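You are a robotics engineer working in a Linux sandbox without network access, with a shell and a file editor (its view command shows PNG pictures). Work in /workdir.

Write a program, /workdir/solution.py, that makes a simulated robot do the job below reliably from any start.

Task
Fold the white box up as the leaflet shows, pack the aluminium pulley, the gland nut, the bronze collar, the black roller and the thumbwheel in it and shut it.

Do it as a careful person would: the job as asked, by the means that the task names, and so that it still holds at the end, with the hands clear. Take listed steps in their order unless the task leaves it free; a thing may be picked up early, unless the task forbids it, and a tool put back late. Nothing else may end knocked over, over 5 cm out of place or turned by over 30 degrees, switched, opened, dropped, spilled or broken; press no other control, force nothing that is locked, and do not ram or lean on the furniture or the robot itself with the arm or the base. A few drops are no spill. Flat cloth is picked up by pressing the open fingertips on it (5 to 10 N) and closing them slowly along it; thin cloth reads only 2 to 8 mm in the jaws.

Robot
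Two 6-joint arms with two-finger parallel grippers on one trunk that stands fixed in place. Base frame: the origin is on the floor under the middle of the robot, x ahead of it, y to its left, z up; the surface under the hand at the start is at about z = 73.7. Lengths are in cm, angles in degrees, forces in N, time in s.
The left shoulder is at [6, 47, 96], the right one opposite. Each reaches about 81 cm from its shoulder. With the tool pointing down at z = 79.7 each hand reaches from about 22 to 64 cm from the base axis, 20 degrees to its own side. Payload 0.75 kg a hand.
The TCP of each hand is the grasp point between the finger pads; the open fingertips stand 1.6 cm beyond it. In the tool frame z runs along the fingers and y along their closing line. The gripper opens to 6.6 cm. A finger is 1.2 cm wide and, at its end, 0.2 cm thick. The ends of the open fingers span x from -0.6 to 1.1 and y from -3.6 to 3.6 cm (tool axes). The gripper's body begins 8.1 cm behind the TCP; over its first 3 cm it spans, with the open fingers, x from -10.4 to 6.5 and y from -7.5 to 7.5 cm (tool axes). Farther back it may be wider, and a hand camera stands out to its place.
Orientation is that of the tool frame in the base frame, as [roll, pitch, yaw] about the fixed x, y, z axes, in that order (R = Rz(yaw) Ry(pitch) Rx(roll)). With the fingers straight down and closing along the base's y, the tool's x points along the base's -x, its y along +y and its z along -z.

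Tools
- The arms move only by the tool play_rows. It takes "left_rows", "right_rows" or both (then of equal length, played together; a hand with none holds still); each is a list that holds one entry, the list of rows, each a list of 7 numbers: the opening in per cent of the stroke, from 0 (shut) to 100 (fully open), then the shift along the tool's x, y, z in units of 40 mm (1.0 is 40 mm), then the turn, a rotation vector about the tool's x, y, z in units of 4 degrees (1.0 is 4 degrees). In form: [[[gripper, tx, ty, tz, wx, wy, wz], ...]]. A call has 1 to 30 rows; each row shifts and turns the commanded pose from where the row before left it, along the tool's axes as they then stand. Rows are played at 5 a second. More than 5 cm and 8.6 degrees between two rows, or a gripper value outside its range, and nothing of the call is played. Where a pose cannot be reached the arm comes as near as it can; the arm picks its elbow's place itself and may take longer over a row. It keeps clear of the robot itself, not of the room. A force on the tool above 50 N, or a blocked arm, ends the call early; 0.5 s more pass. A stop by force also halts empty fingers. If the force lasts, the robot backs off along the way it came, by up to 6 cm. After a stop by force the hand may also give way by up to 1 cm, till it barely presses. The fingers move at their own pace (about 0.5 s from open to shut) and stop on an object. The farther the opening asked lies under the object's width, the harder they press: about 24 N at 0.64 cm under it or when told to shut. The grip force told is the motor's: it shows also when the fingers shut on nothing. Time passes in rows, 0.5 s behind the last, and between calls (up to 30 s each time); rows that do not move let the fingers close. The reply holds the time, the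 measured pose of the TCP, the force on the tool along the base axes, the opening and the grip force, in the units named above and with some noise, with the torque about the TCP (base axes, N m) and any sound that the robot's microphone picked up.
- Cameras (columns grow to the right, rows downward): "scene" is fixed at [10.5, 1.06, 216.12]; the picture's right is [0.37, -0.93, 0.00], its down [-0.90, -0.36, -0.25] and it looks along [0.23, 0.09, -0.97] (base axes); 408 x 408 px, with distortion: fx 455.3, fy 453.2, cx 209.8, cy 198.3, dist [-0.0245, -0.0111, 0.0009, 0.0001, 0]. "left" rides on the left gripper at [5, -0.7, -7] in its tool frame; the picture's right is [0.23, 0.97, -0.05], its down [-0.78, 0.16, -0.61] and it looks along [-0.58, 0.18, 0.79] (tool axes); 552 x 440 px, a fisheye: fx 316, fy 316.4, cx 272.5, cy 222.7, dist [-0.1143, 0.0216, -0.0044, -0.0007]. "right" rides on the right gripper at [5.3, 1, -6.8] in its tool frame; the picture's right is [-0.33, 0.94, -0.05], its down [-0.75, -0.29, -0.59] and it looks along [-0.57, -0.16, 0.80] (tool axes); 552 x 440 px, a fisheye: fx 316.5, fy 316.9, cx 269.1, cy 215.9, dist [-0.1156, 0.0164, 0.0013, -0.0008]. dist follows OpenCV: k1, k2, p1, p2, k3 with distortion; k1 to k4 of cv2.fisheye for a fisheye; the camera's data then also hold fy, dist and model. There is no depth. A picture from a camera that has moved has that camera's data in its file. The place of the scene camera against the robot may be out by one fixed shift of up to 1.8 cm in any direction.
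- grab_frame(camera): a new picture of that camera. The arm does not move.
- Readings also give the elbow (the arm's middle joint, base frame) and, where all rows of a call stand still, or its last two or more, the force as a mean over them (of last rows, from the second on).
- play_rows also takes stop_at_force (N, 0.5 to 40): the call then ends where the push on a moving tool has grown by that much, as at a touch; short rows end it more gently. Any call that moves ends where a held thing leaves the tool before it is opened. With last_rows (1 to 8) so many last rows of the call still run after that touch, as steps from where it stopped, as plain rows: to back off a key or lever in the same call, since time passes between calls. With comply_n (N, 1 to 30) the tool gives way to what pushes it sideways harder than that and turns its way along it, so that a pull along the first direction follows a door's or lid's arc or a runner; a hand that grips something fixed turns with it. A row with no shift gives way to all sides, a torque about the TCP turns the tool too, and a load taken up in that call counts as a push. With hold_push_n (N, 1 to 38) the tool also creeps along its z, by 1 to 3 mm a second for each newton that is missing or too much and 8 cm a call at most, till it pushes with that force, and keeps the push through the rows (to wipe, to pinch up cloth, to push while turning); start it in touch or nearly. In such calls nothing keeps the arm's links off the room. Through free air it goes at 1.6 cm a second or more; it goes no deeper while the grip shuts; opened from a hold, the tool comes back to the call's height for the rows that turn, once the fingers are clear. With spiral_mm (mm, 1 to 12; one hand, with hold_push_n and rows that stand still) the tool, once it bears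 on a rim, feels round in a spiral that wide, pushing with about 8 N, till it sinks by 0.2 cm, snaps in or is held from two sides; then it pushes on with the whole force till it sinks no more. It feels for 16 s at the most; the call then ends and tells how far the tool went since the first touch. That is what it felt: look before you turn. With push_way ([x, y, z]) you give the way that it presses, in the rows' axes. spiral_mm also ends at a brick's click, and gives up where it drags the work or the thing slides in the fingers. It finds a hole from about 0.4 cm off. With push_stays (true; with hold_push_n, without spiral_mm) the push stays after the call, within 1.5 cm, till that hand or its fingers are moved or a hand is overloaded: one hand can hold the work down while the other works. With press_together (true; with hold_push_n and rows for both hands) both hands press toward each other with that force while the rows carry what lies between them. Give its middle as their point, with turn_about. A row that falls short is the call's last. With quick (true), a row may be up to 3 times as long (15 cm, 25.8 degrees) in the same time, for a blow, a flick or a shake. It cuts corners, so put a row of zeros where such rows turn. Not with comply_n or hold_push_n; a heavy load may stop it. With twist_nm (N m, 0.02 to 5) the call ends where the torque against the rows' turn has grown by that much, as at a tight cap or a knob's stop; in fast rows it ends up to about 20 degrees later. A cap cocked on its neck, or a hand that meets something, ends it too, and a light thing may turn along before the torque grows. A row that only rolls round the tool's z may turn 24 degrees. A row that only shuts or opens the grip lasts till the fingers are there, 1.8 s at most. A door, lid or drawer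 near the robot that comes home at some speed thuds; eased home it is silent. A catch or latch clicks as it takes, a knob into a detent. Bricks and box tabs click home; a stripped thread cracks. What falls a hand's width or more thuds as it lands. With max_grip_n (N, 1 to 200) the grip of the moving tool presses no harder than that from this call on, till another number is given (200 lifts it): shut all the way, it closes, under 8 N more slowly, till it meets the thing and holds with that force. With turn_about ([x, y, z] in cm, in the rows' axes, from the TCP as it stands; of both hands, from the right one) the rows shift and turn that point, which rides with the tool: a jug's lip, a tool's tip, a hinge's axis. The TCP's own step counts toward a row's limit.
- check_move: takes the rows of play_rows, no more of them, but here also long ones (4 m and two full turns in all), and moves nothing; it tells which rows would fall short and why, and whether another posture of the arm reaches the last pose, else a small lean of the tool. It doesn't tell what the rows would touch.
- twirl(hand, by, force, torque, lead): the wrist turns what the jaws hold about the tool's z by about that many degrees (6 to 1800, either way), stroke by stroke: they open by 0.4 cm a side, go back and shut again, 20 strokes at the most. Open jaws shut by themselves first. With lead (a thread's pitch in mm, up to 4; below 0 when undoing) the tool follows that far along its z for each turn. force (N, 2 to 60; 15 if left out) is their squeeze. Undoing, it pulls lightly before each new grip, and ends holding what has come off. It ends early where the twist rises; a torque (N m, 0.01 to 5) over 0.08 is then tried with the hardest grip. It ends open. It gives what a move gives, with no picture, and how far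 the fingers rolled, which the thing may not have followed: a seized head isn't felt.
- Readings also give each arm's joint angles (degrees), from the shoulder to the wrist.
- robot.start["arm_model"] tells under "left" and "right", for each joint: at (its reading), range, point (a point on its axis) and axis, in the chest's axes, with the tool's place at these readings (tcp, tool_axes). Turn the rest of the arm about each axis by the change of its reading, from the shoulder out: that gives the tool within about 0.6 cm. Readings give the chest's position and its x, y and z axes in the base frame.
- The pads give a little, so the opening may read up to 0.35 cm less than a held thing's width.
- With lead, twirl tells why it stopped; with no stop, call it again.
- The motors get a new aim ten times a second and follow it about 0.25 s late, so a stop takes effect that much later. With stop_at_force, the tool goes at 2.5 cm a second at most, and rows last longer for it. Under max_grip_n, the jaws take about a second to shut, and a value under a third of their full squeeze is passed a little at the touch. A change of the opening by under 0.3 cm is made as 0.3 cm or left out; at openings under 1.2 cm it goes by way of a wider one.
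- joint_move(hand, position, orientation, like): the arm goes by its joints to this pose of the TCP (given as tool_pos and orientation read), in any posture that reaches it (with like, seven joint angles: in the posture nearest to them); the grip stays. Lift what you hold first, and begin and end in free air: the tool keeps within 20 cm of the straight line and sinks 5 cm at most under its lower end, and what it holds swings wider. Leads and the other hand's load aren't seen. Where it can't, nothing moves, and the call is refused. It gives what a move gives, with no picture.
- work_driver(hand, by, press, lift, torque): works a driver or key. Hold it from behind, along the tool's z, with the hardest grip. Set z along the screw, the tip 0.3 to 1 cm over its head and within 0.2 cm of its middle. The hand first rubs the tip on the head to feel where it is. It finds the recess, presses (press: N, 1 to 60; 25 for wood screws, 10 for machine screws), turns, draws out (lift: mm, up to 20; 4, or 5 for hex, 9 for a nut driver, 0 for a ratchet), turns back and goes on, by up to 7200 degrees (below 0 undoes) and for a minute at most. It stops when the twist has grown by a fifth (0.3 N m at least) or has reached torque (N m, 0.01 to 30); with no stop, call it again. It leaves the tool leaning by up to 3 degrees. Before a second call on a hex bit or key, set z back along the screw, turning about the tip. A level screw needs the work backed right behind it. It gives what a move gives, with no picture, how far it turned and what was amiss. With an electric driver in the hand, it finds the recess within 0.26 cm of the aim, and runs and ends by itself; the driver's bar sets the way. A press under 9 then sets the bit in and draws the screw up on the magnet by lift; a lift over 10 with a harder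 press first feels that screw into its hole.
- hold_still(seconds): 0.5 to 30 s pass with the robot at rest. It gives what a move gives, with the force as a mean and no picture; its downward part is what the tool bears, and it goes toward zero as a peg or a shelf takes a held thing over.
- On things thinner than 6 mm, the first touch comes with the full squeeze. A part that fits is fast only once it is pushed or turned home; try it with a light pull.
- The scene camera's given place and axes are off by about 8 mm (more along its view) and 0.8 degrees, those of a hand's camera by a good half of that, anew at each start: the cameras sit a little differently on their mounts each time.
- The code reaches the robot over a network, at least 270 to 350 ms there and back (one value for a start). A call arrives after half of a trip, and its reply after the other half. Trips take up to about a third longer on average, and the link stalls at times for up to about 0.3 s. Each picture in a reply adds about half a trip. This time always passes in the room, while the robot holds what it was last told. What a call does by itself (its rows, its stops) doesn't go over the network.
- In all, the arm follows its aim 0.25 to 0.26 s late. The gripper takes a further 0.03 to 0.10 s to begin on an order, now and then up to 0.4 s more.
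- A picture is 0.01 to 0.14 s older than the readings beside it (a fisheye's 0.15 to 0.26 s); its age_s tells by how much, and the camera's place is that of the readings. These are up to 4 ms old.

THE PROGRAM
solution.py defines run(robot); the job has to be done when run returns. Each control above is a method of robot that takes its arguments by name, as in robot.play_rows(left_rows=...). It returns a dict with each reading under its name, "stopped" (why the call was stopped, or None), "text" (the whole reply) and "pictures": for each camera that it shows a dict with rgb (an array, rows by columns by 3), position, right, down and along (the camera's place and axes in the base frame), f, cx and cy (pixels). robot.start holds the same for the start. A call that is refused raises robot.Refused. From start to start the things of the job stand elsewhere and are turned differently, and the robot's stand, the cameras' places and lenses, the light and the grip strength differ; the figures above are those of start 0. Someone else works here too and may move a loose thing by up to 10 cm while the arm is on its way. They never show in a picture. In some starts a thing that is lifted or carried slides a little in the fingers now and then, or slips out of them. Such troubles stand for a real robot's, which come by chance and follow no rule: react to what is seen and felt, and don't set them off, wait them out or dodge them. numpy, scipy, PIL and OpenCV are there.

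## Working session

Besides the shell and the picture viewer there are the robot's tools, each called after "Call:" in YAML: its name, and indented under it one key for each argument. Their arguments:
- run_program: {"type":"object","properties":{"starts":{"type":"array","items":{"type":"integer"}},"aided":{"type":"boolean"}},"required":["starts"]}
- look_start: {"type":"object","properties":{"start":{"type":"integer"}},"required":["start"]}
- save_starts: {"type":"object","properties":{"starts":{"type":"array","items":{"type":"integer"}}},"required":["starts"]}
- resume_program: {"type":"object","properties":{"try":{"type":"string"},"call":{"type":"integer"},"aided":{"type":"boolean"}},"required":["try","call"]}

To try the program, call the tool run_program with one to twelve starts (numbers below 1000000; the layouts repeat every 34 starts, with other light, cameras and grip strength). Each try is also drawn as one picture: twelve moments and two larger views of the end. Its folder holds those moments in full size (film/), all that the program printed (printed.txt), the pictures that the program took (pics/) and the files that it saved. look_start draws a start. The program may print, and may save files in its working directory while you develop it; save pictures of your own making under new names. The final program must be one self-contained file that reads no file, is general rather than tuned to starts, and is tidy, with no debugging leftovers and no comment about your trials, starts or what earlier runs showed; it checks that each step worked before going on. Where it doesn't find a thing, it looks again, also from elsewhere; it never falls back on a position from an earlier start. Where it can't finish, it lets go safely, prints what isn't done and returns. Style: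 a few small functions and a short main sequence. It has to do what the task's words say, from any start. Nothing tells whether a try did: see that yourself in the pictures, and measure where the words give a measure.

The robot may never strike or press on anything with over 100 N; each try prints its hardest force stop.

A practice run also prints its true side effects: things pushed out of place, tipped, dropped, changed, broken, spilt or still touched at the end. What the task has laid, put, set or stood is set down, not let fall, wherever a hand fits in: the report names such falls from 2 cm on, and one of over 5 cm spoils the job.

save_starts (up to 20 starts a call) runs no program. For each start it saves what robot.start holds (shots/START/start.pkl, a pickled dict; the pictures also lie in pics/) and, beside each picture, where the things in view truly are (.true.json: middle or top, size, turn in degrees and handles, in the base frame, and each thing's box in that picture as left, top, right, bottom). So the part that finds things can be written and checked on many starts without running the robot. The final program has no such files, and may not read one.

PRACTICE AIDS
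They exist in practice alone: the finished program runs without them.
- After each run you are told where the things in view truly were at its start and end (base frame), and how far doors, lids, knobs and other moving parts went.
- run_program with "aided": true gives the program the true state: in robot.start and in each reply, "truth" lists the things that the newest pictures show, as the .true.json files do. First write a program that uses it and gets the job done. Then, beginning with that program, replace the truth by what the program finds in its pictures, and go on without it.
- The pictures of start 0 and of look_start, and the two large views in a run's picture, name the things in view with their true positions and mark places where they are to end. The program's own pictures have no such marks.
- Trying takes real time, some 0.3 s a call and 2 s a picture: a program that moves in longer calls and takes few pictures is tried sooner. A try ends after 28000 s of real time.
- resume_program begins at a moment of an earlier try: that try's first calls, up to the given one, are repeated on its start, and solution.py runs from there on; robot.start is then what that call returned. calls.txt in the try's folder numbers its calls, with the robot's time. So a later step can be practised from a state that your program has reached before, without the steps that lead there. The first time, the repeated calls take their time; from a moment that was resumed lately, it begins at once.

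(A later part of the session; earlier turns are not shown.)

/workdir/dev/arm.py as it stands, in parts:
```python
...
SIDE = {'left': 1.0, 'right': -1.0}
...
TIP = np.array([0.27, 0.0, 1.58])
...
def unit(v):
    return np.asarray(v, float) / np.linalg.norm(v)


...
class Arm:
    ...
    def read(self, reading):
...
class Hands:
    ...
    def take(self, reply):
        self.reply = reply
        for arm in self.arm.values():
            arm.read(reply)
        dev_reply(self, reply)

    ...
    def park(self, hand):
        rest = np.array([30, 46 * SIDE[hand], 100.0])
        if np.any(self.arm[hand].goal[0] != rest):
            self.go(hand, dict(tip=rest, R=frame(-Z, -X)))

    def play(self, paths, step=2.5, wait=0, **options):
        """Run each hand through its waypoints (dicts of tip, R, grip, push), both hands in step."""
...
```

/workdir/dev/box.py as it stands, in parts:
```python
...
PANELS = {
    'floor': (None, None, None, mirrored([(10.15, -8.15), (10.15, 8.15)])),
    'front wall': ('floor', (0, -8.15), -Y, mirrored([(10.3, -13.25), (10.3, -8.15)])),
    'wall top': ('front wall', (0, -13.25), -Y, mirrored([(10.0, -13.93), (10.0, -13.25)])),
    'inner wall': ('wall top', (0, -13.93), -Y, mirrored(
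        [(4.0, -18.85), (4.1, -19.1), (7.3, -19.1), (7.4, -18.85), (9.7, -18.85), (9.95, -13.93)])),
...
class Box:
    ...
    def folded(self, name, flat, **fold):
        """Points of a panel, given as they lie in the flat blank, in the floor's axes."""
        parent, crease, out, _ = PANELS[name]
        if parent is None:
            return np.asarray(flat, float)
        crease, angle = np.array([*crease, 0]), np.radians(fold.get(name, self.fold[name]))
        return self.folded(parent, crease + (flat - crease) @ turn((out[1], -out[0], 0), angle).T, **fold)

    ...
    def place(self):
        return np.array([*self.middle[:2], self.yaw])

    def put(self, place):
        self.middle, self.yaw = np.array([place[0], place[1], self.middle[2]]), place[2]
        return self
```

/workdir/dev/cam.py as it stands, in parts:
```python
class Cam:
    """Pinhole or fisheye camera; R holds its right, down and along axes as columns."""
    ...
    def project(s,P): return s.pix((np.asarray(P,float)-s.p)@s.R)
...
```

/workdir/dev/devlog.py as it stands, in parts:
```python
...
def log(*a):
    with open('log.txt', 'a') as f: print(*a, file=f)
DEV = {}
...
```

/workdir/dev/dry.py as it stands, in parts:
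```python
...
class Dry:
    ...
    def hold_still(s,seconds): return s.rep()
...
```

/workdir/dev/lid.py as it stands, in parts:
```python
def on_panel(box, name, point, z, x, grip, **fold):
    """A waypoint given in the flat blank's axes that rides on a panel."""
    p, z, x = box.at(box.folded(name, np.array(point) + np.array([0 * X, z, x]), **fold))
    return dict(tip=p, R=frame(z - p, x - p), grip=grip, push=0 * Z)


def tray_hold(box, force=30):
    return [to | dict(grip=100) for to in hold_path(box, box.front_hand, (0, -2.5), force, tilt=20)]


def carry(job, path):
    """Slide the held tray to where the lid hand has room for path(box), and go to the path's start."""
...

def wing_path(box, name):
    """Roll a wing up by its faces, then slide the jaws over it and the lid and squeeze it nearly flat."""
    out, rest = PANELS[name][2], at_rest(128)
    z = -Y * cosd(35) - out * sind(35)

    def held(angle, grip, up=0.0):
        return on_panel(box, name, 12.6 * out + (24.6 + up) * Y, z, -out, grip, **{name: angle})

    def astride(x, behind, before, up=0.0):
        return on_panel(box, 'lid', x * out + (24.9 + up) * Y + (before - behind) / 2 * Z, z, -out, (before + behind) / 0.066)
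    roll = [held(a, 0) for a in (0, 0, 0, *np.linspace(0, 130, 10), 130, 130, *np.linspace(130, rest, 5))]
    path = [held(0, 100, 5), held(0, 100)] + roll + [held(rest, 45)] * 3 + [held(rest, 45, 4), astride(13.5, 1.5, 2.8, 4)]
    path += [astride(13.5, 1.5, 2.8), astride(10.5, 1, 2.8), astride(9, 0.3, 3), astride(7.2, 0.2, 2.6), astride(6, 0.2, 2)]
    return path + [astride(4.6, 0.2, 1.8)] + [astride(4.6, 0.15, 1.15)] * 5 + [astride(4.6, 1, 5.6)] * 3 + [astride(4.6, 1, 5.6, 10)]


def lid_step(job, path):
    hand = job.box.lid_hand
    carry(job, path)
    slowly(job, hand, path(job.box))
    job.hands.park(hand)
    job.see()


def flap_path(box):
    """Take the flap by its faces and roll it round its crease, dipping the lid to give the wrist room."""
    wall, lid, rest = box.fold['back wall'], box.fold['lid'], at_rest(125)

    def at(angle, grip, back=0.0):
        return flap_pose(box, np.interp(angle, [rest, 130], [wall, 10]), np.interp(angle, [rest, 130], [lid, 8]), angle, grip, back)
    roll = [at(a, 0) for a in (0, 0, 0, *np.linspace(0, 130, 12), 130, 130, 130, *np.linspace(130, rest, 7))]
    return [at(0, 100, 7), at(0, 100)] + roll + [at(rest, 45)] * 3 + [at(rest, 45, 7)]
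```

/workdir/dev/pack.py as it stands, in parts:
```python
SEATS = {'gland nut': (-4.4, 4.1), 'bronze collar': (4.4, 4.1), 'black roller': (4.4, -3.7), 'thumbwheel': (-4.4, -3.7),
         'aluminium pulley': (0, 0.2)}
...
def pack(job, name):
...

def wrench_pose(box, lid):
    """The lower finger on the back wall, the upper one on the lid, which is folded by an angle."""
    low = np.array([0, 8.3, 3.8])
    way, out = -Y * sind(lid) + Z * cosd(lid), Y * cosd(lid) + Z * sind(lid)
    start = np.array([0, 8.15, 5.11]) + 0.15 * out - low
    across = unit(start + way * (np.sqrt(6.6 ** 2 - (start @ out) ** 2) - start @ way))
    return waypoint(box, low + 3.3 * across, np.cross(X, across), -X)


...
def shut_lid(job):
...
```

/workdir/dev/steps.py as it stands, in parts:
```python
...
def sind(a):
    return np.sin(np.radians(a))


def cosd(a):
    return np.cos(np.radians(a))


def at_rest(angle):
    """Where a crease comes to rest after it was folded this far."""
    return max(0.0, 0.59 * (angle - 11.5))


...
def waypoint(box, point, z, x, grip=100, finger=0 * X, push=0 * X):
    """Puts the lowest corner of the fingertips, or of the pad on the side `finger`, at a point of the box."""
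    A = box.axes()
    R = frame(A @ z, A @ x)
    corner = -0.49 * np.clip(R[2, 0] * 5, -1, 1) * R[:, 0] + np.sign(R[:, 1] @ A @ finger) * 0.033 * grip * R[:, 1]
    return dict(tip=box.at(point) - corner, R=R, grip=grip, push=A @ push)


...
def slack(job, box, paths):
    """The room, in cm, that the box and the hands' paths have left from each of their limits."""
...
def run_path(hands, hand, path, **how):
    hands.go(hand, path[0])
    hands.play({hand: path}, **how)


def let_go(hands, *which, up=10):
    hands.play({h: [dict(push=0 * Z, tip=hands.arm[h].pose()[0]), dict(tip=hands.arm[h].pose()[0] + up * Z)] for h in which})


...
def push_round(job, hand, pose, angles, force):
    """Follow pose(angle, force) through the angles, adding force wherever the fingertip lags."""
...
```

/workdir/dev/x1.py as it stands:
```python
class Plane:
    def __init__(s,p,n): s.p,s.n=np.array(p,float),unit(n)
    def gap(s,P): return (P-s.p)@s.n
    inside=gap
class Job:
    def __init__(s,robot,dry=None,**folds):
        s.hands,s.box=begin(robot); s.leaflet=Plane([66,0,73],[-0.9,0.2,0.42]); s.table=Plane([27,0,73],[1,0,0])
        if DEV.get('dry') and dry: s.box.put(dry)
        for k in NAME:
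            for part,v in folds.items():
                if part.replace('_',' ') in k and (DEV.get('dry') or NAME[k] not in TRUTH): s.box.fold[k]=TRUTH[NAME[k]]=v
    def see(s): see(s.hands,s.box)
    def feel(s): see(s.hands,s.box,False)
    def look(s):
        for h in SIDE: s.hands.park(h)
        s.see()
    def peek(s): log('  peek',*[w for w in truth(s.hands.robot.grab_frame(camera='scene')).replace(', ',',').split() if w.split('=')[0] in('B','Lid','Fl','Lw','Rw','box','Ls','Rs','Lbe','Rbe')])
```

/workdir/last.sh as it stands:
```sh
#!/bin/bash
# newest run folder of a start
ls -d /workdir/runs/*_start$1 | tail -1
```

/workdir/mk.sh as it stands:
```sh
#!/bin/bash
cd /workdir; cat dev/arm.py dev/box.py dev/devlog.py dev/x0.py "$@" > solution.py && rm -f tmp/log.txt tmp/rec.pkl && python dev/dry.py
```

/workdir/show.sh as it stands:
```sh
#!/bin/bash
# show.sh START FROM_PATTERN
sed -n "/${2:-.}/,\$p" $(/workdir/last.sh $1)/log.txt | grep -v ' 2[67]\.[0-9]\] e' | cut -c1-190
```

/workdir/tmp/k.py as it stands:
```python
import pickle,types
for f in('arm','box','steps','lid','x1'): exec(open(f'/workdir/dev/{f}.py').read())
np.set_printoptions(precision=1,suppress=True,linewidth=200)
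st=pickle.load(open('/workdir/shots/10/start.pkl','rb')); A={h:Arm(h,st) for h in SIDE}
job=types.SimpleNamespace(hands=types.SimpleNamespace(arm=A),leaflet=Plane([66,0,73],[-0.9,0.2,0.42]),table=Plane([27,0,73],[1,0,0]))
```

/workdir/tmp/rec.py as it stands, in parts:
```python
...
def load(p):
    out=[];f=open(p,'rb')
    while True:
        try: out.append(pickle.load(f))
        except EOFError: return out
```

```bash
cd /workdir && ./show.sh 10 '== near' | tail -70 | cut -c1-150 | sed 's/ F\[[^]]*\]//g'; tail -3 $(./last.sh 10)/calls.txt
```

```text
== near wing
   place [49.1 -4.8 15.1] room 1.7
0 129.1 75.0 22.7 27.5
1 128.8 76.2 22.6 27.5
2 129.1 76.6 22.7 27.5
3 128.7 76.6 22.6 27.5
== far wing
   place [46.8 -4.7 22.1] room 2.2
  seen Lid=22 Lw=77 Lfe=90 Rw=69 box=(47.0, -4.7, 73.2, 18.7, 0) Ls=89 Rs=89 Rfe=80 Lbe=83 Rbe=83 F=90 T=80 I=99 B=26
0 127.3 72.3 22.1 26.0
1 127.3 72.7 22.2 26.0
2 126.0 72.8 22.2 26.0
3 105.6 72.8 22.1 21.9
  seen Lid=22 Lw=76 Lfe=90 Rw=73 box=(46.8, -4.5, 73.2, 17.0, 0) Ls=89 Rs=89 Rfe=80 Lbe=82 Rbe=82 F=90 T=80 I=99 B=22
304 771.6 s play_rows
305 773.9 s joint_move
306 774.3 s grab_frame
```

```bash
cd /workdir
ls runs/006_start10/pics | head -30; cat dev/e3.py | head -40
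```

```text
000_left.json
000_left.png
000_right.json
000_right.png
000_scene.json
000_scene.png
009_left.json
009_left.png
013_left.json
013_left.png
018_left.json
018_left.png
022_left.json
022_left.png
026_left.json
026_left.png
030_left.json
030_left.png
def run(robot):
    b=Bot(robot); log=[]; steps=[]
    box=[t for t in robot.start['truth'] if t['name']=='white box'][0]; c=np.array(box['centre'])
    clean=lambda r:{a:v for a,v in r.items() if a not in('truth','text')}
    park={h:(np.array([32,-32*SIGN[h],100.]),DOWN) for h in SIGN}
    for h in SIGN:
        r=robot.joint_move(hand=h,position=list(park[h][0]),orientation=[180,0,180]); b.cmd[h]=park[h]
    # gripper portraits
    p=np.array([40,6,87.]); R0=aim('right',p,80,0,0); tgt=p-R0[:,2]*4-[0,0,1.5]
    RL=aim('left',tgt,45,0,180-8); pc=tgt-RL@unit([-0.7,0.1,0.7])*21; jgo(b,'left',pc-RL@[5,0,-7],RL)
    for roll,g in((0,100),(0,0),(90,0),(-90,100),(170,30),(45,0)):
        jgo(b,'right',p,R0@rz(np.radians(roll)),g); r=robot.hold_still(seconds=0.5)
        log.append((clean(r),robot.grab_frame(camera='left')['pictures']['left']))
    for h in SIGN: jgo(b,h,*park[h])
    for h in SIGN:
        p=np.array([42,-14*SIGN[h],86.]); jgo(b,h,p,aim(h,p,30,0,0))
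    rng=np.random.default_rng(2); q0={h:ik(h,*b.cmd[h]) for h in SIGN}; q={h:q0[h].copy() for h in SIGN}; d={h:np.ones(6) for h in SIGN}
    for k in range(140):
        n=[1,1,3,6][rng.integers(4)]; kw={}; size=[0.15,0.4,1,2][rng.integers(4)]
        for h in SIGN:
            d[h]*=np.where(rng.random(6)<0.2,-1,1); d[h]=np.where(np.abs(q[h]-q0[h])>0.06,-np.sign(q[h]-q0[h]),d[h])
            dq=d[h]*np.radians(size)*rng.uniform(.5,1,6); rows=[]
            for i in range(n): q[h]=q[h]+dq/n; rows+=b.rows(h,*fk(h,q[h]),1,100)
            kw[h+'_rows']=[rows]
        r=robot.play_rows(**kw); steps.append((n,dict(q),clean(r)))
        if k%10==9: steps.append((0,dict(q),clean(robot.hold_still(seconds=1.5))))
    pickle.dump((box,log,steps),open('log.pkl','wb'))
```

```bash
cd /workdir && cat > tmp/t.py <<'E'
exec(open('/workdir/tmp/k.py').read()); exec(open('dev/cam.py').read())
box,lg,_=pickle.load(open('runs/006_start10/log.pkl','rb'))
ims=[]
for r,pic in lg:
    cam=Cam(pic); im=(255*(cam.rgb/255.)**0.5).astype(np.uint8).copy()
    R=Rot.from_euler('xyz',r['right_orientation'],degrees=True).as_matrix(); tip=r['right_tool_pos']+R@TIP
    for y in (-7.5,-5,0,5,7.5):
        cv2.circle(im,tuple(cam.project(tip+R@[0,y,-9.7]).astype(int).tolist()),2,(255,0,0),-1)
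    for x in (-10.7,6.2):
        cv2.circle(im,tuple(cam.project(tip+R@[x,0,-9.7]).astype(int).tolist()),2,(0,0,255),-1)
    cv2.circle(im,tuple(cam.project(tip).astype(int).tolist()),2,(0,255,0),-1)
    ims.append(im[:330,30:520])
cv2.imwrite('tmp/a.png',np.vstack([np.hstack(ims[:3]),np.hstack(ims[3:])])[...,::-1])
E
python tmp/t.py
```

```text
(no output)
```

View /workdir/tmp/a.png

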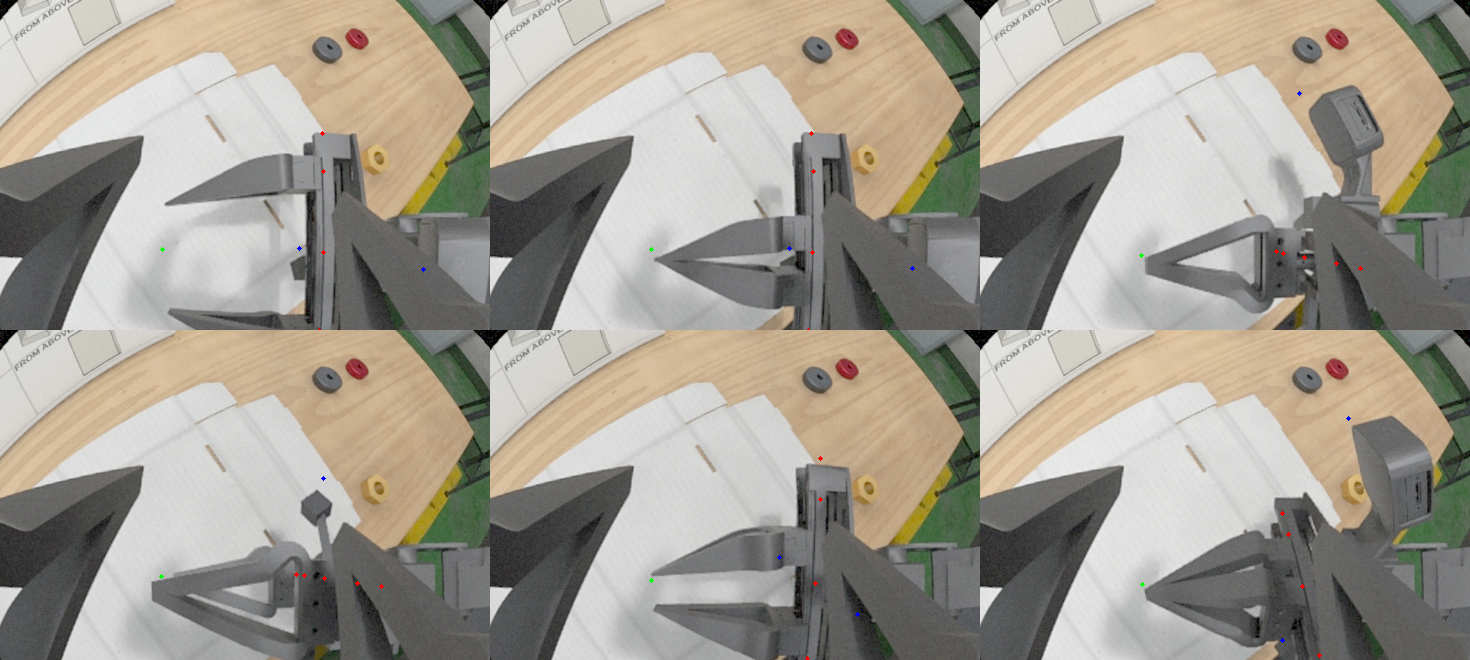

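```bash
cd /workdir
cat > dev/e22.py <<'E'
def main(robot):
    job=Job(robot,(46.8,-4.5,0.3),side=88,_ear=80,front_wall=90,wall_top=90,inner_wall=90,back_wall=22,lid=22,wing=73); box=job.box; H=job.hands
    run_path(H,'right',tray_hold(box)); job.see()
    def held(box,name,angle,grip,up=0.0):
        out=PANELS[name][2]; z=-Y*cosd(27)-out*sind(27)
        return on_panel(box,name,13*out+(25.3+up)*Y,z,-out,grip,**{name:angle})
    for name in ('far wing','near wing'):
        log('==',name)
        carry(job,lambda b:[held(b,name,70,60,5),held(b,name,110,0),held(b,name,155,0)])
        h=lambda *a:held(box,name,*a)
        H.play({'left':[h(74,60,5),h(74,60)]+[h(74,0)]*4})
        for t in (100,130,140,146,150,154,158): H.play({'left':[h(t,0)]},step=0.5)
        H.take(robot.hold_still(seconds=5))
        H.play({'left':[h(t,0) for t in np.linspace(150,88,6)]+[h(88,70)]*6+[h(88,70,6)]}); H.park('left'); job.see()
    let_go(job.hands,'right'); job.look()
E
./mk.sh dev/steps.py dev/lid.py dev/pack.py dev/x1.py dev/e22.py; grep -E 'place|==' tmp/log.txt
```

```text
ok 21
== far wing
   place [46.7 -6.3 28.1] room 2.2
== near wing
   place [46.7 -6.3 28.1] room 2.2
```

Call:
resume_program:
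  try: "037_start10"
  call: 305
  aided: true

```text
start 10: the program ran to its end; ended at 850 s after 37 calls; force stops 0; side effects: none; picture: runs/038_start10/film.png
truly, at the start (base frame, cm): white box middle [43.3, 2.2, 73.2], turned 0.0 degrees; aluminium pulley middle [31.8, 33.6, 74.0], turned -11.0 degrees; white box inside top [43.3, 2.4, 73.4], turned 0.0 degrees; gland nut middle [35.7, -20.8, 74.0], turned 179.0 degrees; bronze collar middle [32.6, 43.3, 74.1], turned -45.0 degrees; black roller middle [51.7, -25.6, 74.0], turned 5.0 degrees; thumbwheel middle [51.8, -33.1, 73.9], turned -58.0 degrees; white box left front ear middle [30.5, -8.5, 73.2], turned to -0.0 degrees (shut 90.0, open 0.0); white box wall top middle [43.2, -11.4, 73.2], turned to -0.0 degrees (shut 90.0, open 0.0); white box inner wall middle [43.2, -14.2, 73.2], turned to -0.0 degrees (shut 90.0, open 0.0); white box front wall middle [43.2, -8.5, 73.2], turned to -0.0 degrees (shut 90.0, open 0.0); white box left side middle [30.6, 2.3, 73.2], turned to 0.0 degrees (shut 90.0, open 0.0); white box left back ear middle [30.7, 13.0, 73.2], turned to 0.0 degrees (shut 90.0, open 0.0); white box left lid wing middle [31.8, 23.5, 73.2], turned to 0.0 degrees (shut 90.0, open 0.0); white box back wall middle [43.4, 12.9, 73.2], turned to -0.0 degrees (shut 90.0, open 0.0); white box lid middle [43.4, 23.1, 73.2], turned to 0.0 degrees (shut 90.0, open 0.0)
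truly, at the end (base frame, cm): white box middle [46.8, -15.9, 73.2], turned 13.0 degrees; aluminium pulley middle [52.6, 46.9, 74.0], turned -46.0 degrees; white box inside top [46.7, -15.7, 73.4], turned 13.0 degrees; gland nut middle [35.6, -26.8, 74.0], turned -163.0 degrees; bronze collar middle [43.6, 52.3, 74.1], turned 135.0 degrees; black roller middle [52.1, -26.6, 74.0], turned 1.0 degrees; thumbwheel middle [51.8, -33.1, 73.9], turned -58.0 degrees; white box wall top middle [48.6, -23.5, 78.4], turned to 80.5 degrees (shut 90.0, open 0.0); white box left side middle [36.9, -18.2, 75.8], turned to 89.4 degrees (shut 90.0, open 0.0); white box front wall middle [48.6, -23.9, 75.8], turned to 89.5 degrees (shut 90.0, open 0.0); white box inner wall middle [48.5, -23.2, 75.9], turned to 98.5 degrees (shut 90.0, open 0.0); white box lid flap middle [40.6, 10.6, 84.8], turned to -1.4 degrees (shut 90.0, open 0.0)
truly, parts that move: white box left front ear turns from 90 (shut) to 0 (open) degrees: -0 at the start, -0 to -0 on the way, -0 at the end; white box wall top turns from 90 (shut) to 0 (open) degrees: -0 at the start, -0 to 80.5 on the way, 80.5 at the end; white box inner wall turns from 90 (shut) to 0 (open) degrees: -0 at the start, -0 to 98.6 on the way, 98.5 at the end; white box front wall turns from 90 (shut) to 0 (open) degrees: -0 at the start, -0 to 89.5 on the way, 89.5 at the end; white box left side turns from 90 (shut) to 0 (open) degrees: 0 at the start, 0 to 89.5 on the way, 89.4 at the end; white box left back ear turns from 90 (shut) to 0 (open) degrees: 0 at the start, 0 to 83.6 on the way, 80 at the end; white box left lid wing turns from 90 (shut) to 0 (open) degrees: 0 at the start, 0 to 153.7 on the way, 91.4 at the end; white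 box back wall turns from 90 (shut) to 0 (open) degrees: -0 at the start, -0 to 27.5 on the way, 14.8 at the end
```

```bash
cd /workdir && ./show.sh 10 '== far' | tail -70 | cut -c1-150 | sed 's/ F\[[^]]*\]//g'; tail -3 $(./last.sh 10)/calls.txt
```

```text
== far wing
   place [46.7 -16.4 15.9] room 2.1
789 r[-0.1 -1.9 0.3] e[-0.16 0.11 0.01] w6.5 Lid=20 box=(46.5,-15.3,73.2,13.8,0) B=23 
  seen Lid=20 Lw=76 Rw=73 box=(46.5, -15.3, 73.2, 13.8, 0) Ls=89 Rs=89 Lfe=80 Rfe=80 Lbe=82 Rbe=82 F=90 T=80 I=99 B=23
792 l[11.0 23.4 16.6] e[0.09 0.19 0.71] w4.6 box=(46.5,-15.4,73.2,13.9,0) 
794 l[10.9 19.7 12.9] e[0.21 0.26 0.37] w0.2 r[-0.1 -3.3 0.3] e[-0.08 -0.14 0.02] w6.5 Lid=25 box=(46.6,-15.5,73.2,13.3,0) Lbe=8
796 l[9.5 19.6 12.8] e[0.36 0.23 0.25] w0.2 Lid=26 Rw=98 box=(46.7,-15.6,73.2,13.1,0) Lbe=80 Rbe=80 B=18 
798 l[7.9 20.0 12.4] e[0.34 0.14 0.32] w0.2 Rw=127 
799 l[7.5 20.3 12.0] e[0.32 0.17 0.31] w0.2 Rw=137 B=17 
800 l[7.3 20.5 11.8] e[0.27 0.19 0.29] w0.2 Fl=-1 Rw=143 
801 l[7.2 20.7 11.7] e[0.28 0.19 0.28] w0.2 Fl=-5 Rw=146 
802 l[7.1 20.9 11.4] e[0.26 0.31 0.14] w0.2 Fl=-8 Rw=150 box=(46.7,-15.6,73.2,13.0,0) 
803 l[7.0 21.1 11.1] e[0.28 0.38 0.06] w0.2 Fl=-11 Lid=25 Rw=153 box=(46.7,-15.7,73.2,12.9,0) 
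809 Rw=154 
814 l[9.8 23.7 16.7] e[-0.00 -0.11 0.02] w4.6 r[-0.0 -3.5 0.3] e[-0.00 -0.33 0.01] w6.5 Fl=-1 Lid=22 Rw=90 box=(46.7,-15.7,73.2
  seen Fl=-1 Lid=22 Lw=76 Rw=90 box=(46.7, -15.7, 73.2, 13.1, 0) Ls=89 Rs=89 Lfe=80 Rfe=80 Lbe=80 Rbe=80 F=90 T=80 I=99 B=18
== near wing
   place [46.7 -15.7 13.1] room 2.5
819 l[-10.8 24.2 15.3] e[0.01 0.20 0.29] w4.6  
822 l[-10.5 20.1 12.0] e[0.10 -0.03 0.13] w0.2 Lid=31 Lw=75 box=(46.8,-15.8,73.2,13.1,0) B=12 
823 l[-9.2 20.0 12.1] e[-0.04 -0.12 0.25] w0.2 Lid=30 Lw=99 B=13 
825 l[-7.7 20.4 11.6] e[-0.06 -0.15 0.30] w0.2 Lid=31 Lw=128 B=12 
826 l[-7.3 20.7 11.3] e[-0.07 -0.11 0.22] w0.2 Lw=138 
827 l[-7.1 20.9 11.0] e[-0.09 -0.10 0.22] w0.2 Fl=-3 Lw=143 B=11 
828 l[-6.9 21.1 10.9] e[-0.09 -0.05 0.18] w0.2 Fl=-7 Lw=147 
829 l[-6.9 21.3 10.6] e[-0.13 0.03 0.08] w0.2 Fl=-10 Lw=151 
830 l[-6.8 21.6 10.3] e[-0.20 0.15 -0.05] w0.2 Fl=-13 Lid=30 Lw=154 box=(46.8,-15.9,73.2,13.4,0) 
836 r[-0.1 -3.2 0.3] e[0.07 -0.46 0.01] w6.6 Fl=-12 
841 l[-9.8 24.4 15.8] e[0.05 -0.18 -0.03] w4.7 Fl=-1 Lid=22 Lw=91 box=(46.8,-15.9,73.2,13.1,0) I=98 B=15 
  seen Fl=-1 Lid=22 Lw=91 Rw=90 box=(46.8, -15.9, 73.2, 13.1, 0) Ls=89 Rs=89 Lfe=80 Rfe=80 Lbe=80 Rbe=80 F=90 T=80 I=98 B=15
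847 r[-0.1 -3.0 10.4] e[0.04 0.03 0.03] w6.6 Lid=21 
  seen Fl=-1 Lid=21 Lw=91 Rw=90 box=(46.8, -15.9, 73.2, 13.1, 0) Ls=89 Rs=89 Lfe=80 Rfe=80 Lbe=80 Rbe=80 F=90 T=80 I=98 B=15
340 847.3 s play_rows
341 849.5 s joint_move
342 849.7 s grab_frame
```

```bash
cd /workdir
python - <<'E'
s=open('dev/lid.py').read()
a=s.index('def wing_path'); b=s.index('def lid_step')
s=s[:a]+'''def wing_path(box, name):
    """Take a wing by its faces, roll it round its crease, hold it there and let it go at rest."""
    out = PANELS[name][2]

    def at(angle, grip, up=0.0):
        return on_panel(box, name, 13 * out + (25.3 + up) * Y, -Y * cosd(27) - out * sind(27), -out, grip, **{name: angle})
    roll = [at(a, 0) for a in (0, 0, 0, *np.linspace(0, 157, 12), *[157] * 22, *np.linspace(157, 88, 6))]
    return [at(0, 100, 6), at(0, 100)] + roll + [at(88, 60)] * 3 + [at(88, 60, 6)]


'''+s[b:]
s=s.replace("130, 130, 130, *np.linspace(130, rest, 7))","*[130] * 22, *np.linspace(130, rest, 7))").replace("at_rest(125)","73")
open('dev/lid.py','w').write(s)
E
cat > dev/e20.py <<'E'
def main(robot):
    job=Job(robot,(46.8,-15.9,0.23),side=88,_ear=80,front_wall=90,wall_top=90,inner_wall=90,back_wall=15,lid=21,wing=90); box=job.box
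    DEV['quiet']=1
    run_path(job.hands,'right',tray_hold(box))
    lid_step(job,flap_path)
    job.hands.play({'right':[tray_hold(box.put(p),8)[-1] for p in np.linspace(box.place(),[42,0,0],5)]},step=1); let_go(job.hands,'right'); job.look()
    for n in SEATS: pack(job,n)
    job.look()
    DEV['quiet']=0
    log('== shut')
    shut_lid(job)
    robot.hold_still(seconds=10); job.see()
E
./mk.sh dev/steps.py dev/lid.py dev/pack.py dev/x1.py dev/e20.py; grep -E 'place|==' tmp/log.txt
```

```text
ok 65
   place [39.5 -4.8 12.3] room 0.1
== shut
```

Call:
resume_program:
  try: "038_start10"
  call: 341
  aided: true

```text
start 10: the program ran to its end; ended at 1078 s after 119 calls; force stops 0; side effects: none; picture: runs/039_start10/film.png
truly, at the start (base frame, cm): white box middle [43.3, 2.2, 73.2], turned 0.0 degrees; aluminium pulley middle [31.8, 33.6, 74.0], turned -11.0 degrees; white box inside top [43.3, 2.4, 73.4], turned 0.0 degrees; gland nut middle [35.7, -20.8, 74.0], turned 179.0 degrees; bronze collar middle [32.6, 43.3, 74.1], turned -45.0 degrees; black roller middle [51.7, -25.6, 74.0], turned 5.0 degrees; thumbwheel middle [51.8, -33.1, 73.9], turned -58.0 degrees; white box left front ear middle [30.5, -8.5, 73.2], turned to -0.0 degrees (shut 90.0, open 0.0); white box wall top middle [43.2, -11.4, 73.2], turned to -0.0 degrees (shut 90.0, open 0.0); white box inner wall middle [43.2, -14.2, 73.2], turned to -0.0 degrees (shut 90.0, open 0.0); white box front wall middle [43.2, -8.5, 73.2], turned to -0.0 degrees (shut 90.0, open 0.0); white box left side middle [30.6, 2.3, 73.2], turned to 0.0 degrees (shut 90.0, open 0.0); white box left back ear middle [30.7, 13.0, 73.2], turned to 0.0 degrees (shut 90.0, open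 0.0); white box left lid wing middle [31.8, 23.5, 73.2], turned to 0.0 degrees (shut 90.0, open 0.0); white box back wall middle [43.4, 12.9, 73.2], turned to -0.0 degrees (shut 90.0, open 0.0); white box lid middle [43.4, 23.1, 73.2], turned to 0.0 degrees (shut 90.0, open 0.0)
truly, at the end (base frame, cm): white box middle [43.0, -1.8, 73.2], turned -1.0 degrees; aluminium pulley middle [43.1, -1.1, 74.3], turned 163.0 degrees; white box inside top [43.0, -1.6, 73.4], turned -1.0 degrees; gland nut middle [38.8, 2.8, 74.3], turned 0.0 degrees; bronze collar middle [47.4, 1.8, 74.4], turned 134.0 degrees; black roller middle [47.2, -5.1, 74.3], turned 105.0 degrees; thumbwheel middle [38.6, -5.2, 74.2], turned 46.0 degrees; white box left lid wing middle [33.5, 7.0, 84.9], turned to 91.3 degrees (shut 90.0, open 0.0); white box lid flap middle [43.1, 6.1, 93.2], turned to 60.5 degrees (shut 90.0, open 0.0); white box lid middle [43.2, 8.9, 84.7], turned to 46.5 degrees (shut 90.0, open 0.0); white box wall top middle [42.9, -9.6, 78.4], turned to 80.6 degrees (shut 90.0, open 0.0)
truly, parts that move: white box left front ear turns from 90 (shut) to 0 (open) degrees: -0 at the start, -0 to -0 on the way, -0 at the end; white box wall top turns from 90 (shut) to 0 (open) degrees: -0 at the start, -0 to 80.6 on the way, 80.6 at the end; white box inner wall turns from 90 (shut) to 0 (open) degrees: -0 at the start, -0 to 98.6 on the way, 98.5 at the end; white box front wall turns from 90 (shut) to 0 (open) degrees: -0 at the start, -0 to 89.5 on the way, 89.5 at the end; white box left side turns from 90 (shut) to 0 (open) degrees: 0 at the start, 0 to 89.4 on the way, 89.4 at the end; white box left back ear turns from 90 (shut) to 0 (open) degrees: 0 at the start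, 0 to 90 on the way, 86.6 at the end; white box left lid wing turns from 90 (shut) to 0 (open) degrees: 0 at the start, 0 to 153.7 on the way, 91.3 at the end; white box back wall turns from 90 (shut) to 0 (open) degrees: -0 at the start, -0 to 90.5 on the way, 68.4 at the end
```

```bash
cd /workdir && ./show.sh 10 'place' | tail -70 | cut -c1-150 | sed 's/ F\[[^]]*\]//g; s/ Ls=.*Rbe=[0-9]*//'; tail -3 $(./last.sh 10)/calls.txt
```

```text
   place [39.2 -5.0 12.0] room 0.1
  seen T=80 B=17 Lid=20 Lw=90 Rw=90
  seen T=81 B=14 Lid=21 Lw=91 Rw=90
  seen T=81 B=13 Lid=21 Lw=91 Rw=90
gland nut 3.33
bronze collar 2.64
black roller 3.99
thumbwheel 3.51
aluminium pulley 4.78
  seen T=81 B=13 Lid=21 Lw=91 Rw=90
== shut
[ 6.2  31.3   4.91 12.17 17.42  7.71 26.45 18.55 17.9  15.19 34.26  6.49 18.36 21.9   8.48 11.65 14.7  17.5   7.08]
(array([42.9, -0.6,  0. ]), np.float64(4.91411229109444))
1014 r[-0.1 -11.9 12.8] e[-0.06 -0.18 0.42] w4.5 T=81 Fl=75 box=(42.9,-0.6,73.2,0.2,0) Rs=89 Lfe=80 Rfe=80 Lbe=80 Rbe=80 B=13 Lid=21 Lw=91 
1016 r[-0.1 -8.6 4.0] e[-0.09 -0.04 0.15] w6.6 box=(42.9,-0.5,73.2,-0.3,0) 
1018 l[-0.3 32.8 18.3] e[-0.27 -0.24 0.27] w5.8 r[0.0 -8.5 4.0] e[0.03 0.05 0.12] w6.6 box=(42.8,-0.4,73.2,-0.4,0) 
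1020 l[0.1 33.0 18.1] e[0.11 -0.04 0.05] w0.0  
  peek B=13 Lid=21 Lw=91 Rw=90
1023 l[0.1 32.9 7.6] e[0.08 -0.07 0.06] w0.0  
  peek B=13 Lid=21 Lw=91 Rw=90
1026 l[0.1 20.1 8.1] e[0.07 0.09 0.06] w0.0 B=20 Lid=24 
  peek B=20 Lid=24 Lw=91 Rw=90
1029 l[0.2 14.2 8.5] e[0.20 0.20 -0.02] w0.0 box=(42.8,-0.4,73.2,-0.3,0) Rbe=85 B=40 Lid=33 
  peek B=40 Lid=33 Lw=91 Rw=90
1030 l[0.3 11.2 8.0] e[0.34 0.25 0.04] w2.6 box=(42.9,-0.4,73.2,-0.3,0) Lbe=87 Rbe=87 B=59 Lid=36 
  peek B=59 Lid=36 Lw=91 Rw=90
1032 l[0.3 9.8 7.1] e[0.31 0.26 0.11] w6.6 Lbe=88 Rbe=88 B=68 Lid=41 
  peek B=68 Lid=41 Lw=91 Rw=90
1034 l[0.6 7.5 6.8] e[0.56 0.49 -0.03] w6.6 box=(42.9,-0.5,73.2,-0.5,0) Lbe=89 Rbe=89 B=84 Lid=36 
  peek B=84 Lid=36 Lw=91 Rw=90
1036 l[0.5 7.1 6.6] e[0.50 0.29 -0.08] w6.6 B=87 Lid=38 
  peek B=87 Lid=38 Lw=91 Rw=90
1037 l[0.5 6.6 6.7] e[0.49 0.14 0.14] w6.6 Lbe=90 Rbe=90 B=90 
  peek B=90 Lid=38 Lw=91 Rw=90
1038 l[0.5 6.5 6.6] e[0.49 0.25 0.18] w6.6 Lid=44 
  peek B=90 Lid=44 Lw=91 Rw=90
1040 l[0.5 6.2 6.4] e[0.51 0.23 0.18] w6.6 Lid=50 
  peek B=90 Lid=50 Lw=91 Rw=90
1041 l[0.5 6.0 6.2] e[0.53 0.25 0.22] w6.6 box=(42.9,-0.5,73.2,-0.7,0) Lid=56 
  peek B=90 Lid=56 Lw=91 Rw=90
1044 l[0.5 5.9 6.3] e[0.51 0.08 0.31] w6.6 r[0.1 -11.8 8.9] e[0.13 -0.07 0.06] w6.6 box=(42.8,-0.7,73.2,-0.6,0) Lid=55 
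1045 l[0.5 5.6 6.2] e[0.51 -0.04 0.46] w6.6 r[-0.0 -10.7 8.9] e[-0.03 0.01 -0.02] w6.6 box=(42.8,-1.1,73.2,-0.8,0) Lid=59 
  peek B=90 Lid=59 Lw=91 Rw=90
1047 r[0.1 -8.1 8.6] e[0.06 -0.39 -0.24] w6.6 Fl=83 box=(42.8,-1.1,73.2,-0.9,0) Lid=58 
  peek B=90 Lid=58 Lw=91 Rw=90
1048 l[0.6 5.4 6.4] e[0.65 -0.20 0.66] w6.6 r[0.2 -6.8 8.4] e[0.19 -0.68 -0.47] w6.6 Fl=105 box=(42.9,-1.3,73.2,-1.0,0) Lid=56 
  peek B=90 Lid=56 Lw=91 Rw=90
1050 r[0.2 -6.8 7.3] e[0.20 -0.37 -0.12] w6.6 Fl=109 box=(43.0,-1.3,73.2,-1.0,0) Lid=60 
  peek B=90 Lid=60 Lw=91 Rw=90
1052 l[0.7 5.2 6.1] e[0.73 -0.11 0.92] w6.6 r[0.2 -7.0 5.8] e[0.25 -0.44 -0.23] w6.6 Fl=110 box=(43.0,-1.4,73.2,-0.9,0) Lid=66 
  peek B=90 Lid=66 Lw=91 Rw=90
1054 l[0.6 5.1 5.7] e[0.60 -0.16 0.57] w6.6 r[0.1 -10.7 6.4] e[0.05 0.03 0.02] w6.6 Fl=74 box=(43.0,-1.4,73.2,-1.1,0) Lid=70 
  peek B=90 Lid=70 Lw=91 Rw=90
1056 l[0.5 5.2 5.3] e[0.51 -0.00 0.49] w6.6 box=(42.9,-1.4,73.2,-1.0,0) Lid=78 
  peek B=90 Lid=78 Lw=91 Rw=90
1057 Fl=61 Lid=82 
  peek B=90 Lid=82 Lw=91 Rw=90
1059 l[0.6 4.9 5.2] e[0.58 -0.15 0.90] w6.6 Fl=53 box=(43.0,-1.7,73.2,-0.8,0) Lid=84 
  peek B=90 Lid=84 Lw=91 Rw=90
1061 l[0.7 4.9 15.1] e[0.09 -0.02 -0.08] w6.6 r[0.1 -10.7 16.5] e[0.07 -0.04 0.08] w6.6 Fl=60 box=(43.0,-1.8,73.2,-0.8,0) Lbe=8
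  seen T=81 B=68 Lid=46 Lw=91 Rw=90
  seen T=81 B=68 Lid=46 Lw=91 Rw=90
458 1065.9 s grab_frame
459 1076.9 s hold_still
460 1077.2 s grab_frame
```

```bash
cd /workdir && grep -n -B2 -A3 ' 101[0-3]\.' runs/039_start10/calls.txt | head; python - <<'E'
s=open('dev/pack.py').read()
a=s.index('def wrench_pose')
s=s[:a]+'''def wrench_pose(box, lid, force=0.0):
    """The lower finger on the back wall, the upper one on the lid, which is folded by an angle."""
    low = np.array([0, 8.3, 4.0])
    way, out = -Y * sind(lid) + Z * cosd(lid), Y * cosd(lid) + Z * sind(lid)
    start = np.array([0, 8.15, 5.11]) + 0.15 * out - low
    across = unit(start + way * (np.sqrt(6.6 ** 2 - (start @ out) ** 2) - start @ way))
    return waypoint(box, low + 3.3 * across, np.cross(X, across), -X, push=-force * out)


def front_pose(box, y, z, force=0.0):
    """The leading corners of both fingertips at a place before the box."""
    return waypoint(box, [0, y - 0.49, z - 0.85], Y * sind(60) - Z * cosd(60), -Y, push=force * Y)


def tuck_pose(box, lid, flap, force=0.0):
    _, y, z = box.folded('flap', np.array([0, 30.8, -0.15]), **{'back wall': 90, 'lid': lid, 'flap': flap})
    return front_pose(box, y, z, force)


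def sweep_path(box):
    path = [waypoint(box, [0, y, z], -Y * cosd(a) - Z * sind(a), -X, g) for y, z, a, g in
            ((33, 18, 25, 0), (33, 7.5, 12, 0), (20, 8, 12, 0), (14, 8.5, 16, 0), (11, 8, 20, 40), (9.5, 7, 22, 100))]
    return path + [wrench_pose(box, 35, 3)]


def shut_lid(job):
    hands, box = job.hands, job.box
    back, front = box.lid_hand, box.front_hand
    def plan(box):
        return {back: sweep_path(box) + [wrench_pose(box, 90)], front: [front_pose(box, -8.3, 4.3), tuck_pose(box, 64, 112)]}
    log(slack(job, box, plan(box))[17:])
    run_path(hands, front, [front_pose(box, -12, 12), front_pose(box, -11, 4.3), front_pose(box, -8.3, 4.3)])
    run_path(hands, back, sweep_path(box), step=1.5)
    force = push_round(job, back, lambda a, f: wrench_pose(box, a, f), [35, 50, 64], 4)
    job.peek()
    hands.play({front: [front_pose(box, -12, 4.3), front_pose(box, -12, 9), tuck_pose(box, 64, 50)]})
    for lid, flap, f in ((64, 75, 0), (64, 95, 3), (64, 112, 6), (71, 106, 5), (78, 99, 4), (78, 99, 4)):
        hands.play({back: [wrench_pose(box, lid, force)], front: [tuck_pose(box, lid, flap, f)]}, step=0.5)
        job.peek()
    hands.play({back: [wrench_pose(box, 83, force + 2)]})
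    job.peek()
    hands.play({front: [front_pose(box, -11, 7)]})
    for f in (force, 10, 15, 20):
        hands.play({back: [wrench_pose(box, 90, f)]})
        job.peek()
    let_go(hands, *SIDE)
    job.look()
'''
open('dev/pack.py','w').write(s)
E
cat > dev/e21.py <<'E'
def main(robot):
    job=Job(robot,(42.9,-0.6,0.0),side=88,_ear=80,front_wall=90,wall_top=90,inner_wall=90,back_wall=18,lid=21,wing=90,flap=74); box=job.box
    shut_lid(job)
    robot.hold_still(seconds=10); job.see()
E
./mk.sh dev/steps.py dev/lid.py dev/pack.py dev/x1.py dev/e21.py; head -3 tmp/log.txt | cut -c1-200; grep '^\[' tmp/log.txt
```

```text
405-405 1005.8 s play_rows
406-406 1008.7 s play_rows
407:407 1010.8 s joint_move
408:408 1011.1 s grab_frame
409:409 1013.8 s joint_move
410-410 1015.8 s play_rows
411-411 1018.1 s joint_move
412-412 1019.6 s play_rows
ok 18
0 l[30.3 46.0 100.5] e[0.32 -0.01 0.54] F[-0 -1 1] w6.6 r[32.8 -12.1 97.9] e[-0.01 0.01 -0.02] F[-0 -0 -0] w6.6 Ls=10 Rs=10 Lfe=10 Rfe=10 Lbe=10 Rbe=10 F=10 T=10 I=10 B=10 Lid=10 Lw=10 Rw=10 Fl=10 box
0 r[30.3 -46.0 100.5] e[0.32 0.01 0.54] F[-0 -0 -0] w6.6  
[ 5.72 31.18  4.73 11.68 17.71  9.51 26.45 18.55 17.9  16.38 34.92  5.61 17.96 18.68 10.19  8.12 13.82 17.5   6.79]
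[ 5.72 31.18  4.73 11.68 17.71  9.51 26.45 18.55 17.9  16.38 34.92  5.61 17.96 18.68 10.19  8.12 13.82 17.5   6.79]
```

Call:
resume_program:
  try: "039_start10"
  call: 407
  aided: true

```text
start 10: the program ran to its end; ended at 1072 s after 40 calls; force stops 0; side effects: none; picture: runs/040_start10/film.png
truly, at the start (base frame, cm): white box middle [43.3, 2.2, 73.2], turned 0.0 degrees; aluminium pulley middle [31.8, 33.6, 74.0], turned -11.0 degrees; white box inside top [43.3, 2.4, 73.4], turned 0.0 degrees; gland nut middle [35.7, -20.8, 74.0], turned 179.0 degrees; bronze collar middle [32.6, 43.3, 74.1], turned -45.0 degrees; black roller middle [51.7, -25.6, 74.0], turned 5.0 degrees; thumbwheel middle [51.8, -33.1, 73.9], turned -58.0 degrees; white box left front ear middle [30.5, -8.5, 73.2], turned to -0.0 degrees (shut 90.0, open 0.0); white box wall top middle [43.2, -11.4, 73.2], turned to -0.0 degrees (shut 90.0, open 0.0); white box inner wall middle [43.2, -14.2, 73.2], turned to -0.0 degrees (shut 90.0, open 0.0); white box front wall middle [43.2, -8.5, 73.2], turned to -0.0 degrees (shut 90.0, open 0.0); white box left side middle [30.6, 2.3, 73.2], turned to 0.0 degrees (shut 90.0, open 0.0); white box left back ear middle [30.7, 13.0, 73.2], turned to 0.0 degrees (shut 90.0, open 0.0); white box left lid wing middle [31.8, 23.5, 73.2], turned to 0.0 degrees (shut 90.0, open 0.0); white box back wall middle [43.4, 12.9, 73.2], turned to -0.0 degrees (shut 90.0, open 0.0); white box lid middle [43.4, 23.1, 73.2], turned to 0.0 degrees (shut 90.0, open 0.0)
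truly, at the end (base frame, cm): white box middle [42.9, -1.5, 73.2], turned 0.0 degrees; aluminium pulley middle [42.9, -0.9, 74.3], turned 164.0 degrees; white box inside top [42.9, -1.3, 73.4], turned 0.0 degrees; bronze collar middle [47.3, 2.0, 74.4], turned 134.0 degrees
truly, parts that move: white box left front ear turns from 90 (shut) to 0 (open) degrees: -0 at the start, -0 to -0 on the way, -0 at the end; white box wall top turns from 90 (shut) to 0 (open) degrees: -0 at the start, -0 to 80.6 on the way, 80.6 at the end; white box inner wall turns from 90 (shut) to 0 (open) degrees: -0 at the start, -0 to 98.5 on the way, 98.4 at the end; white box front wall turns from 90 (shut) to 0 (open) degrees: -0 at the start, -0 to 89.7 on the way, 89.5 at the end; white box left side turns from 90 (shut) to 0 (open) degrees: 0 at the start, 0 to 89.7 on the way, 89.7 at the end; white box left back ear turns from 90 (shut) to 0 (open) degrees: 0 at the start, 0 to 90 on the way, 89.5 at the end; white box left lid wing turns from 90 (shut) to 0 (open) degrees: 0 at the start, 0 to 91.4 on the way, 91.1 at the end; white box back wall turns from 90 (shut) to 0 (open) degrees: -0 at the start, -0 to 90.5 on the way, 87.7 at the end
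```

```bash
cd /workdir && ./show.sh 10 'round' | tail -70 | cut -c1-170 | sed 's/ F\[[^]]*\]//g; s/ [LR]\(s\|be\|fe\)=[0-9]*//g' | grep -v peek; tail -3 $(./last.sh 10)/calls.txt
```

```text
   round 50 4.0 lag -0.02
1030 l[0.1 5.7 5.9] e[0.11 0.09 0.01] w6.6 r[0.1 -8.6 3.8] e[0.11 -0.02 -0.07] w6.6 Lid=63 
   round 64 3.8 lag 0.05
1032 r[-0.1 -7.8 10.9] e[-0.08 0.10 0.22] w6.6 box=(42.7,-0.7,73.2,-0.3,0) 
1033 r[0.0 -7.5 9.9] e[0.04 -0.06 0.12] w6.6 Fl=77 Lid=64 
1035 l[0.0 5.6 5.8] e[0.02 -0.01 -0.10] w6.6 r[0.1 -6.8 9.6] e[0.11 -0.01 0.21] w6.6 Fl=94 
1037 r[-0.3 -6.0 9.2] e[-0.25 0.17 0.04] w6.6 Fl=119 Lid=65 
1039 l[0.2 5.6 5.7] e[0.24 0.21 0.06] w6.6 r[-0.5 -6.4 7.6] e[-0.46 0.49 0.11] w6.6 Fl=117 Lid=69 box=(43.0,-0.6,73.2,0.3,0) 
1041 l[0.2 5.5 5.2] e[0.24 0.25 -0.02] w6.6 r[-0.3 -7.0 5.8] e[-0.33 0.37 0.17] w6.6 Fl=109 Lid=77 
1042  
1044 l[0.5 5.4 5.3] e[0.47 0.22 0.31] w6.6 r[-0.1 -7.1 5.8] e[-0.13 0.21 0.17] w6.6 Fl=111 Lid=79 box=(43.2,-0.8,73.2,0.0,0) 
1046 l[0.0 5.0 4.9] e[0.03 -0.12 -0.14] w6.6 r[0.2 -11.3 6.6] e[0.22 -0.10 -0.01] w6.6 Fl=91 Lid=87 box=(42.8,-1.4,73.2,-0.3,0) B=87 
1047 l[0.0 5.1 4.6] e[0.02 0.03 -0.05] w6.6 Fl=87 Lid=92 B=88 
1048 l[0.0 5.1 4.3] e[0.03 0.05 -0.29] w6.6 Fl=85 Lid=95 
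1050 box=(42.8,-1.4,73.2,0.0,0) 
1052  
1055 l[0.0 5.0 14.4] e[-0.05 -0.07 0.10] w6.6 r[0.1 -11.4 16.6] e[-0.05 0.01 0.01] w6.6 box=(42.9,-1.5,73.2,-0.3,0) 
  seen Fl=85 Lw=91 Lid=95 Rw=90 box=(42.9, -1.5, 73.2, 0.0, 0) F=90 T=81 I=98 B=88
  seen Fl=85 Lw=91 Lid=95 Rw=90 box=(42.9, -1.5, 73.2, 0.0, 0) F=90 T=81 I=98 B=88
445 1060.0 s grab_frame
446 1070.9 s hold_still
447 1071.2 s grab_frame
```

View /workdir/runs/040_start10/film.png

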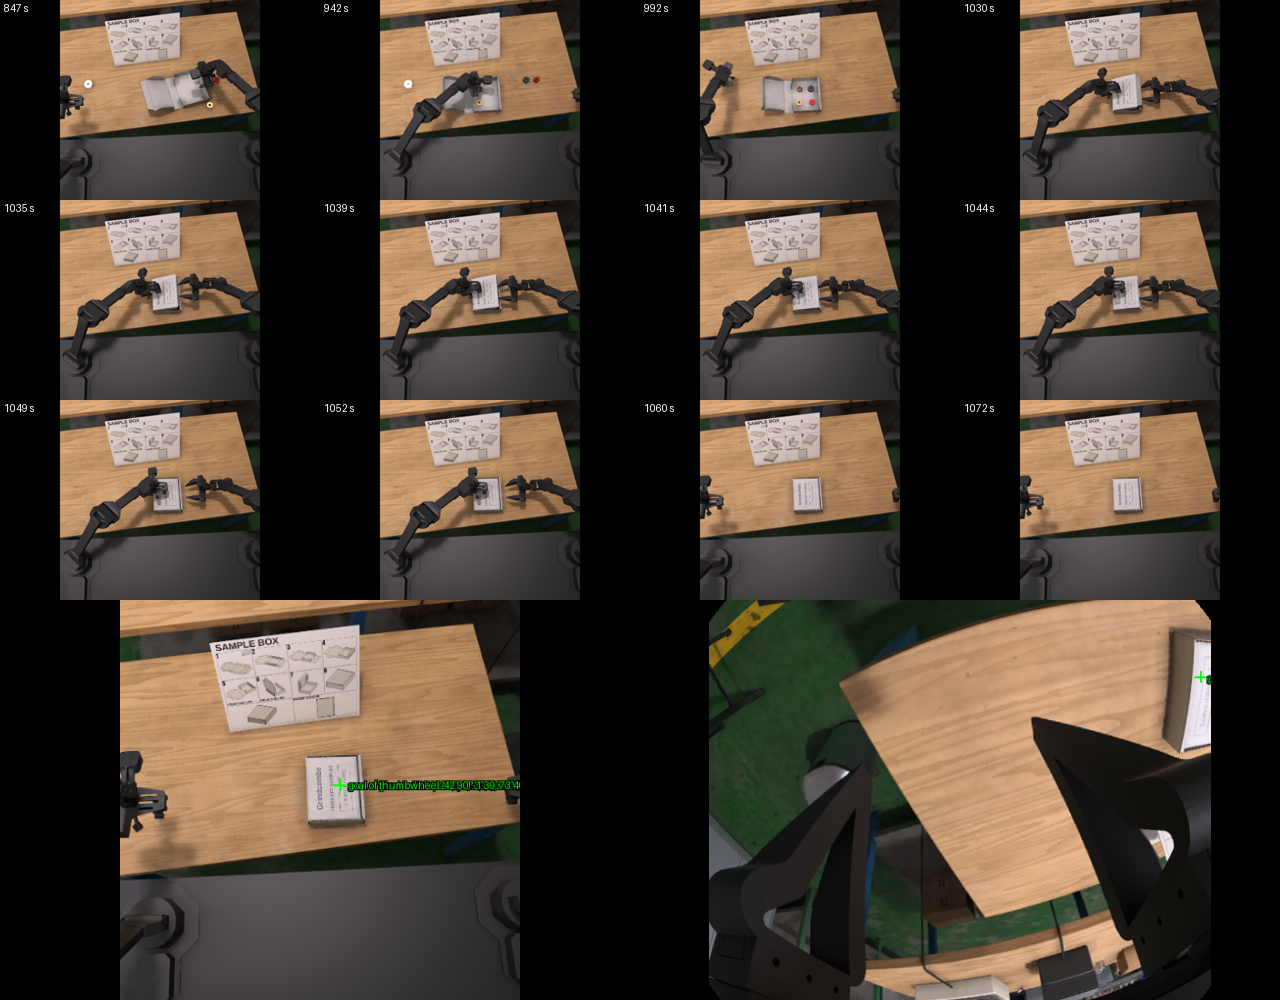

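```bash
cd /workdir
cp -r dev dev_ok040
```

```text
(no output)
```

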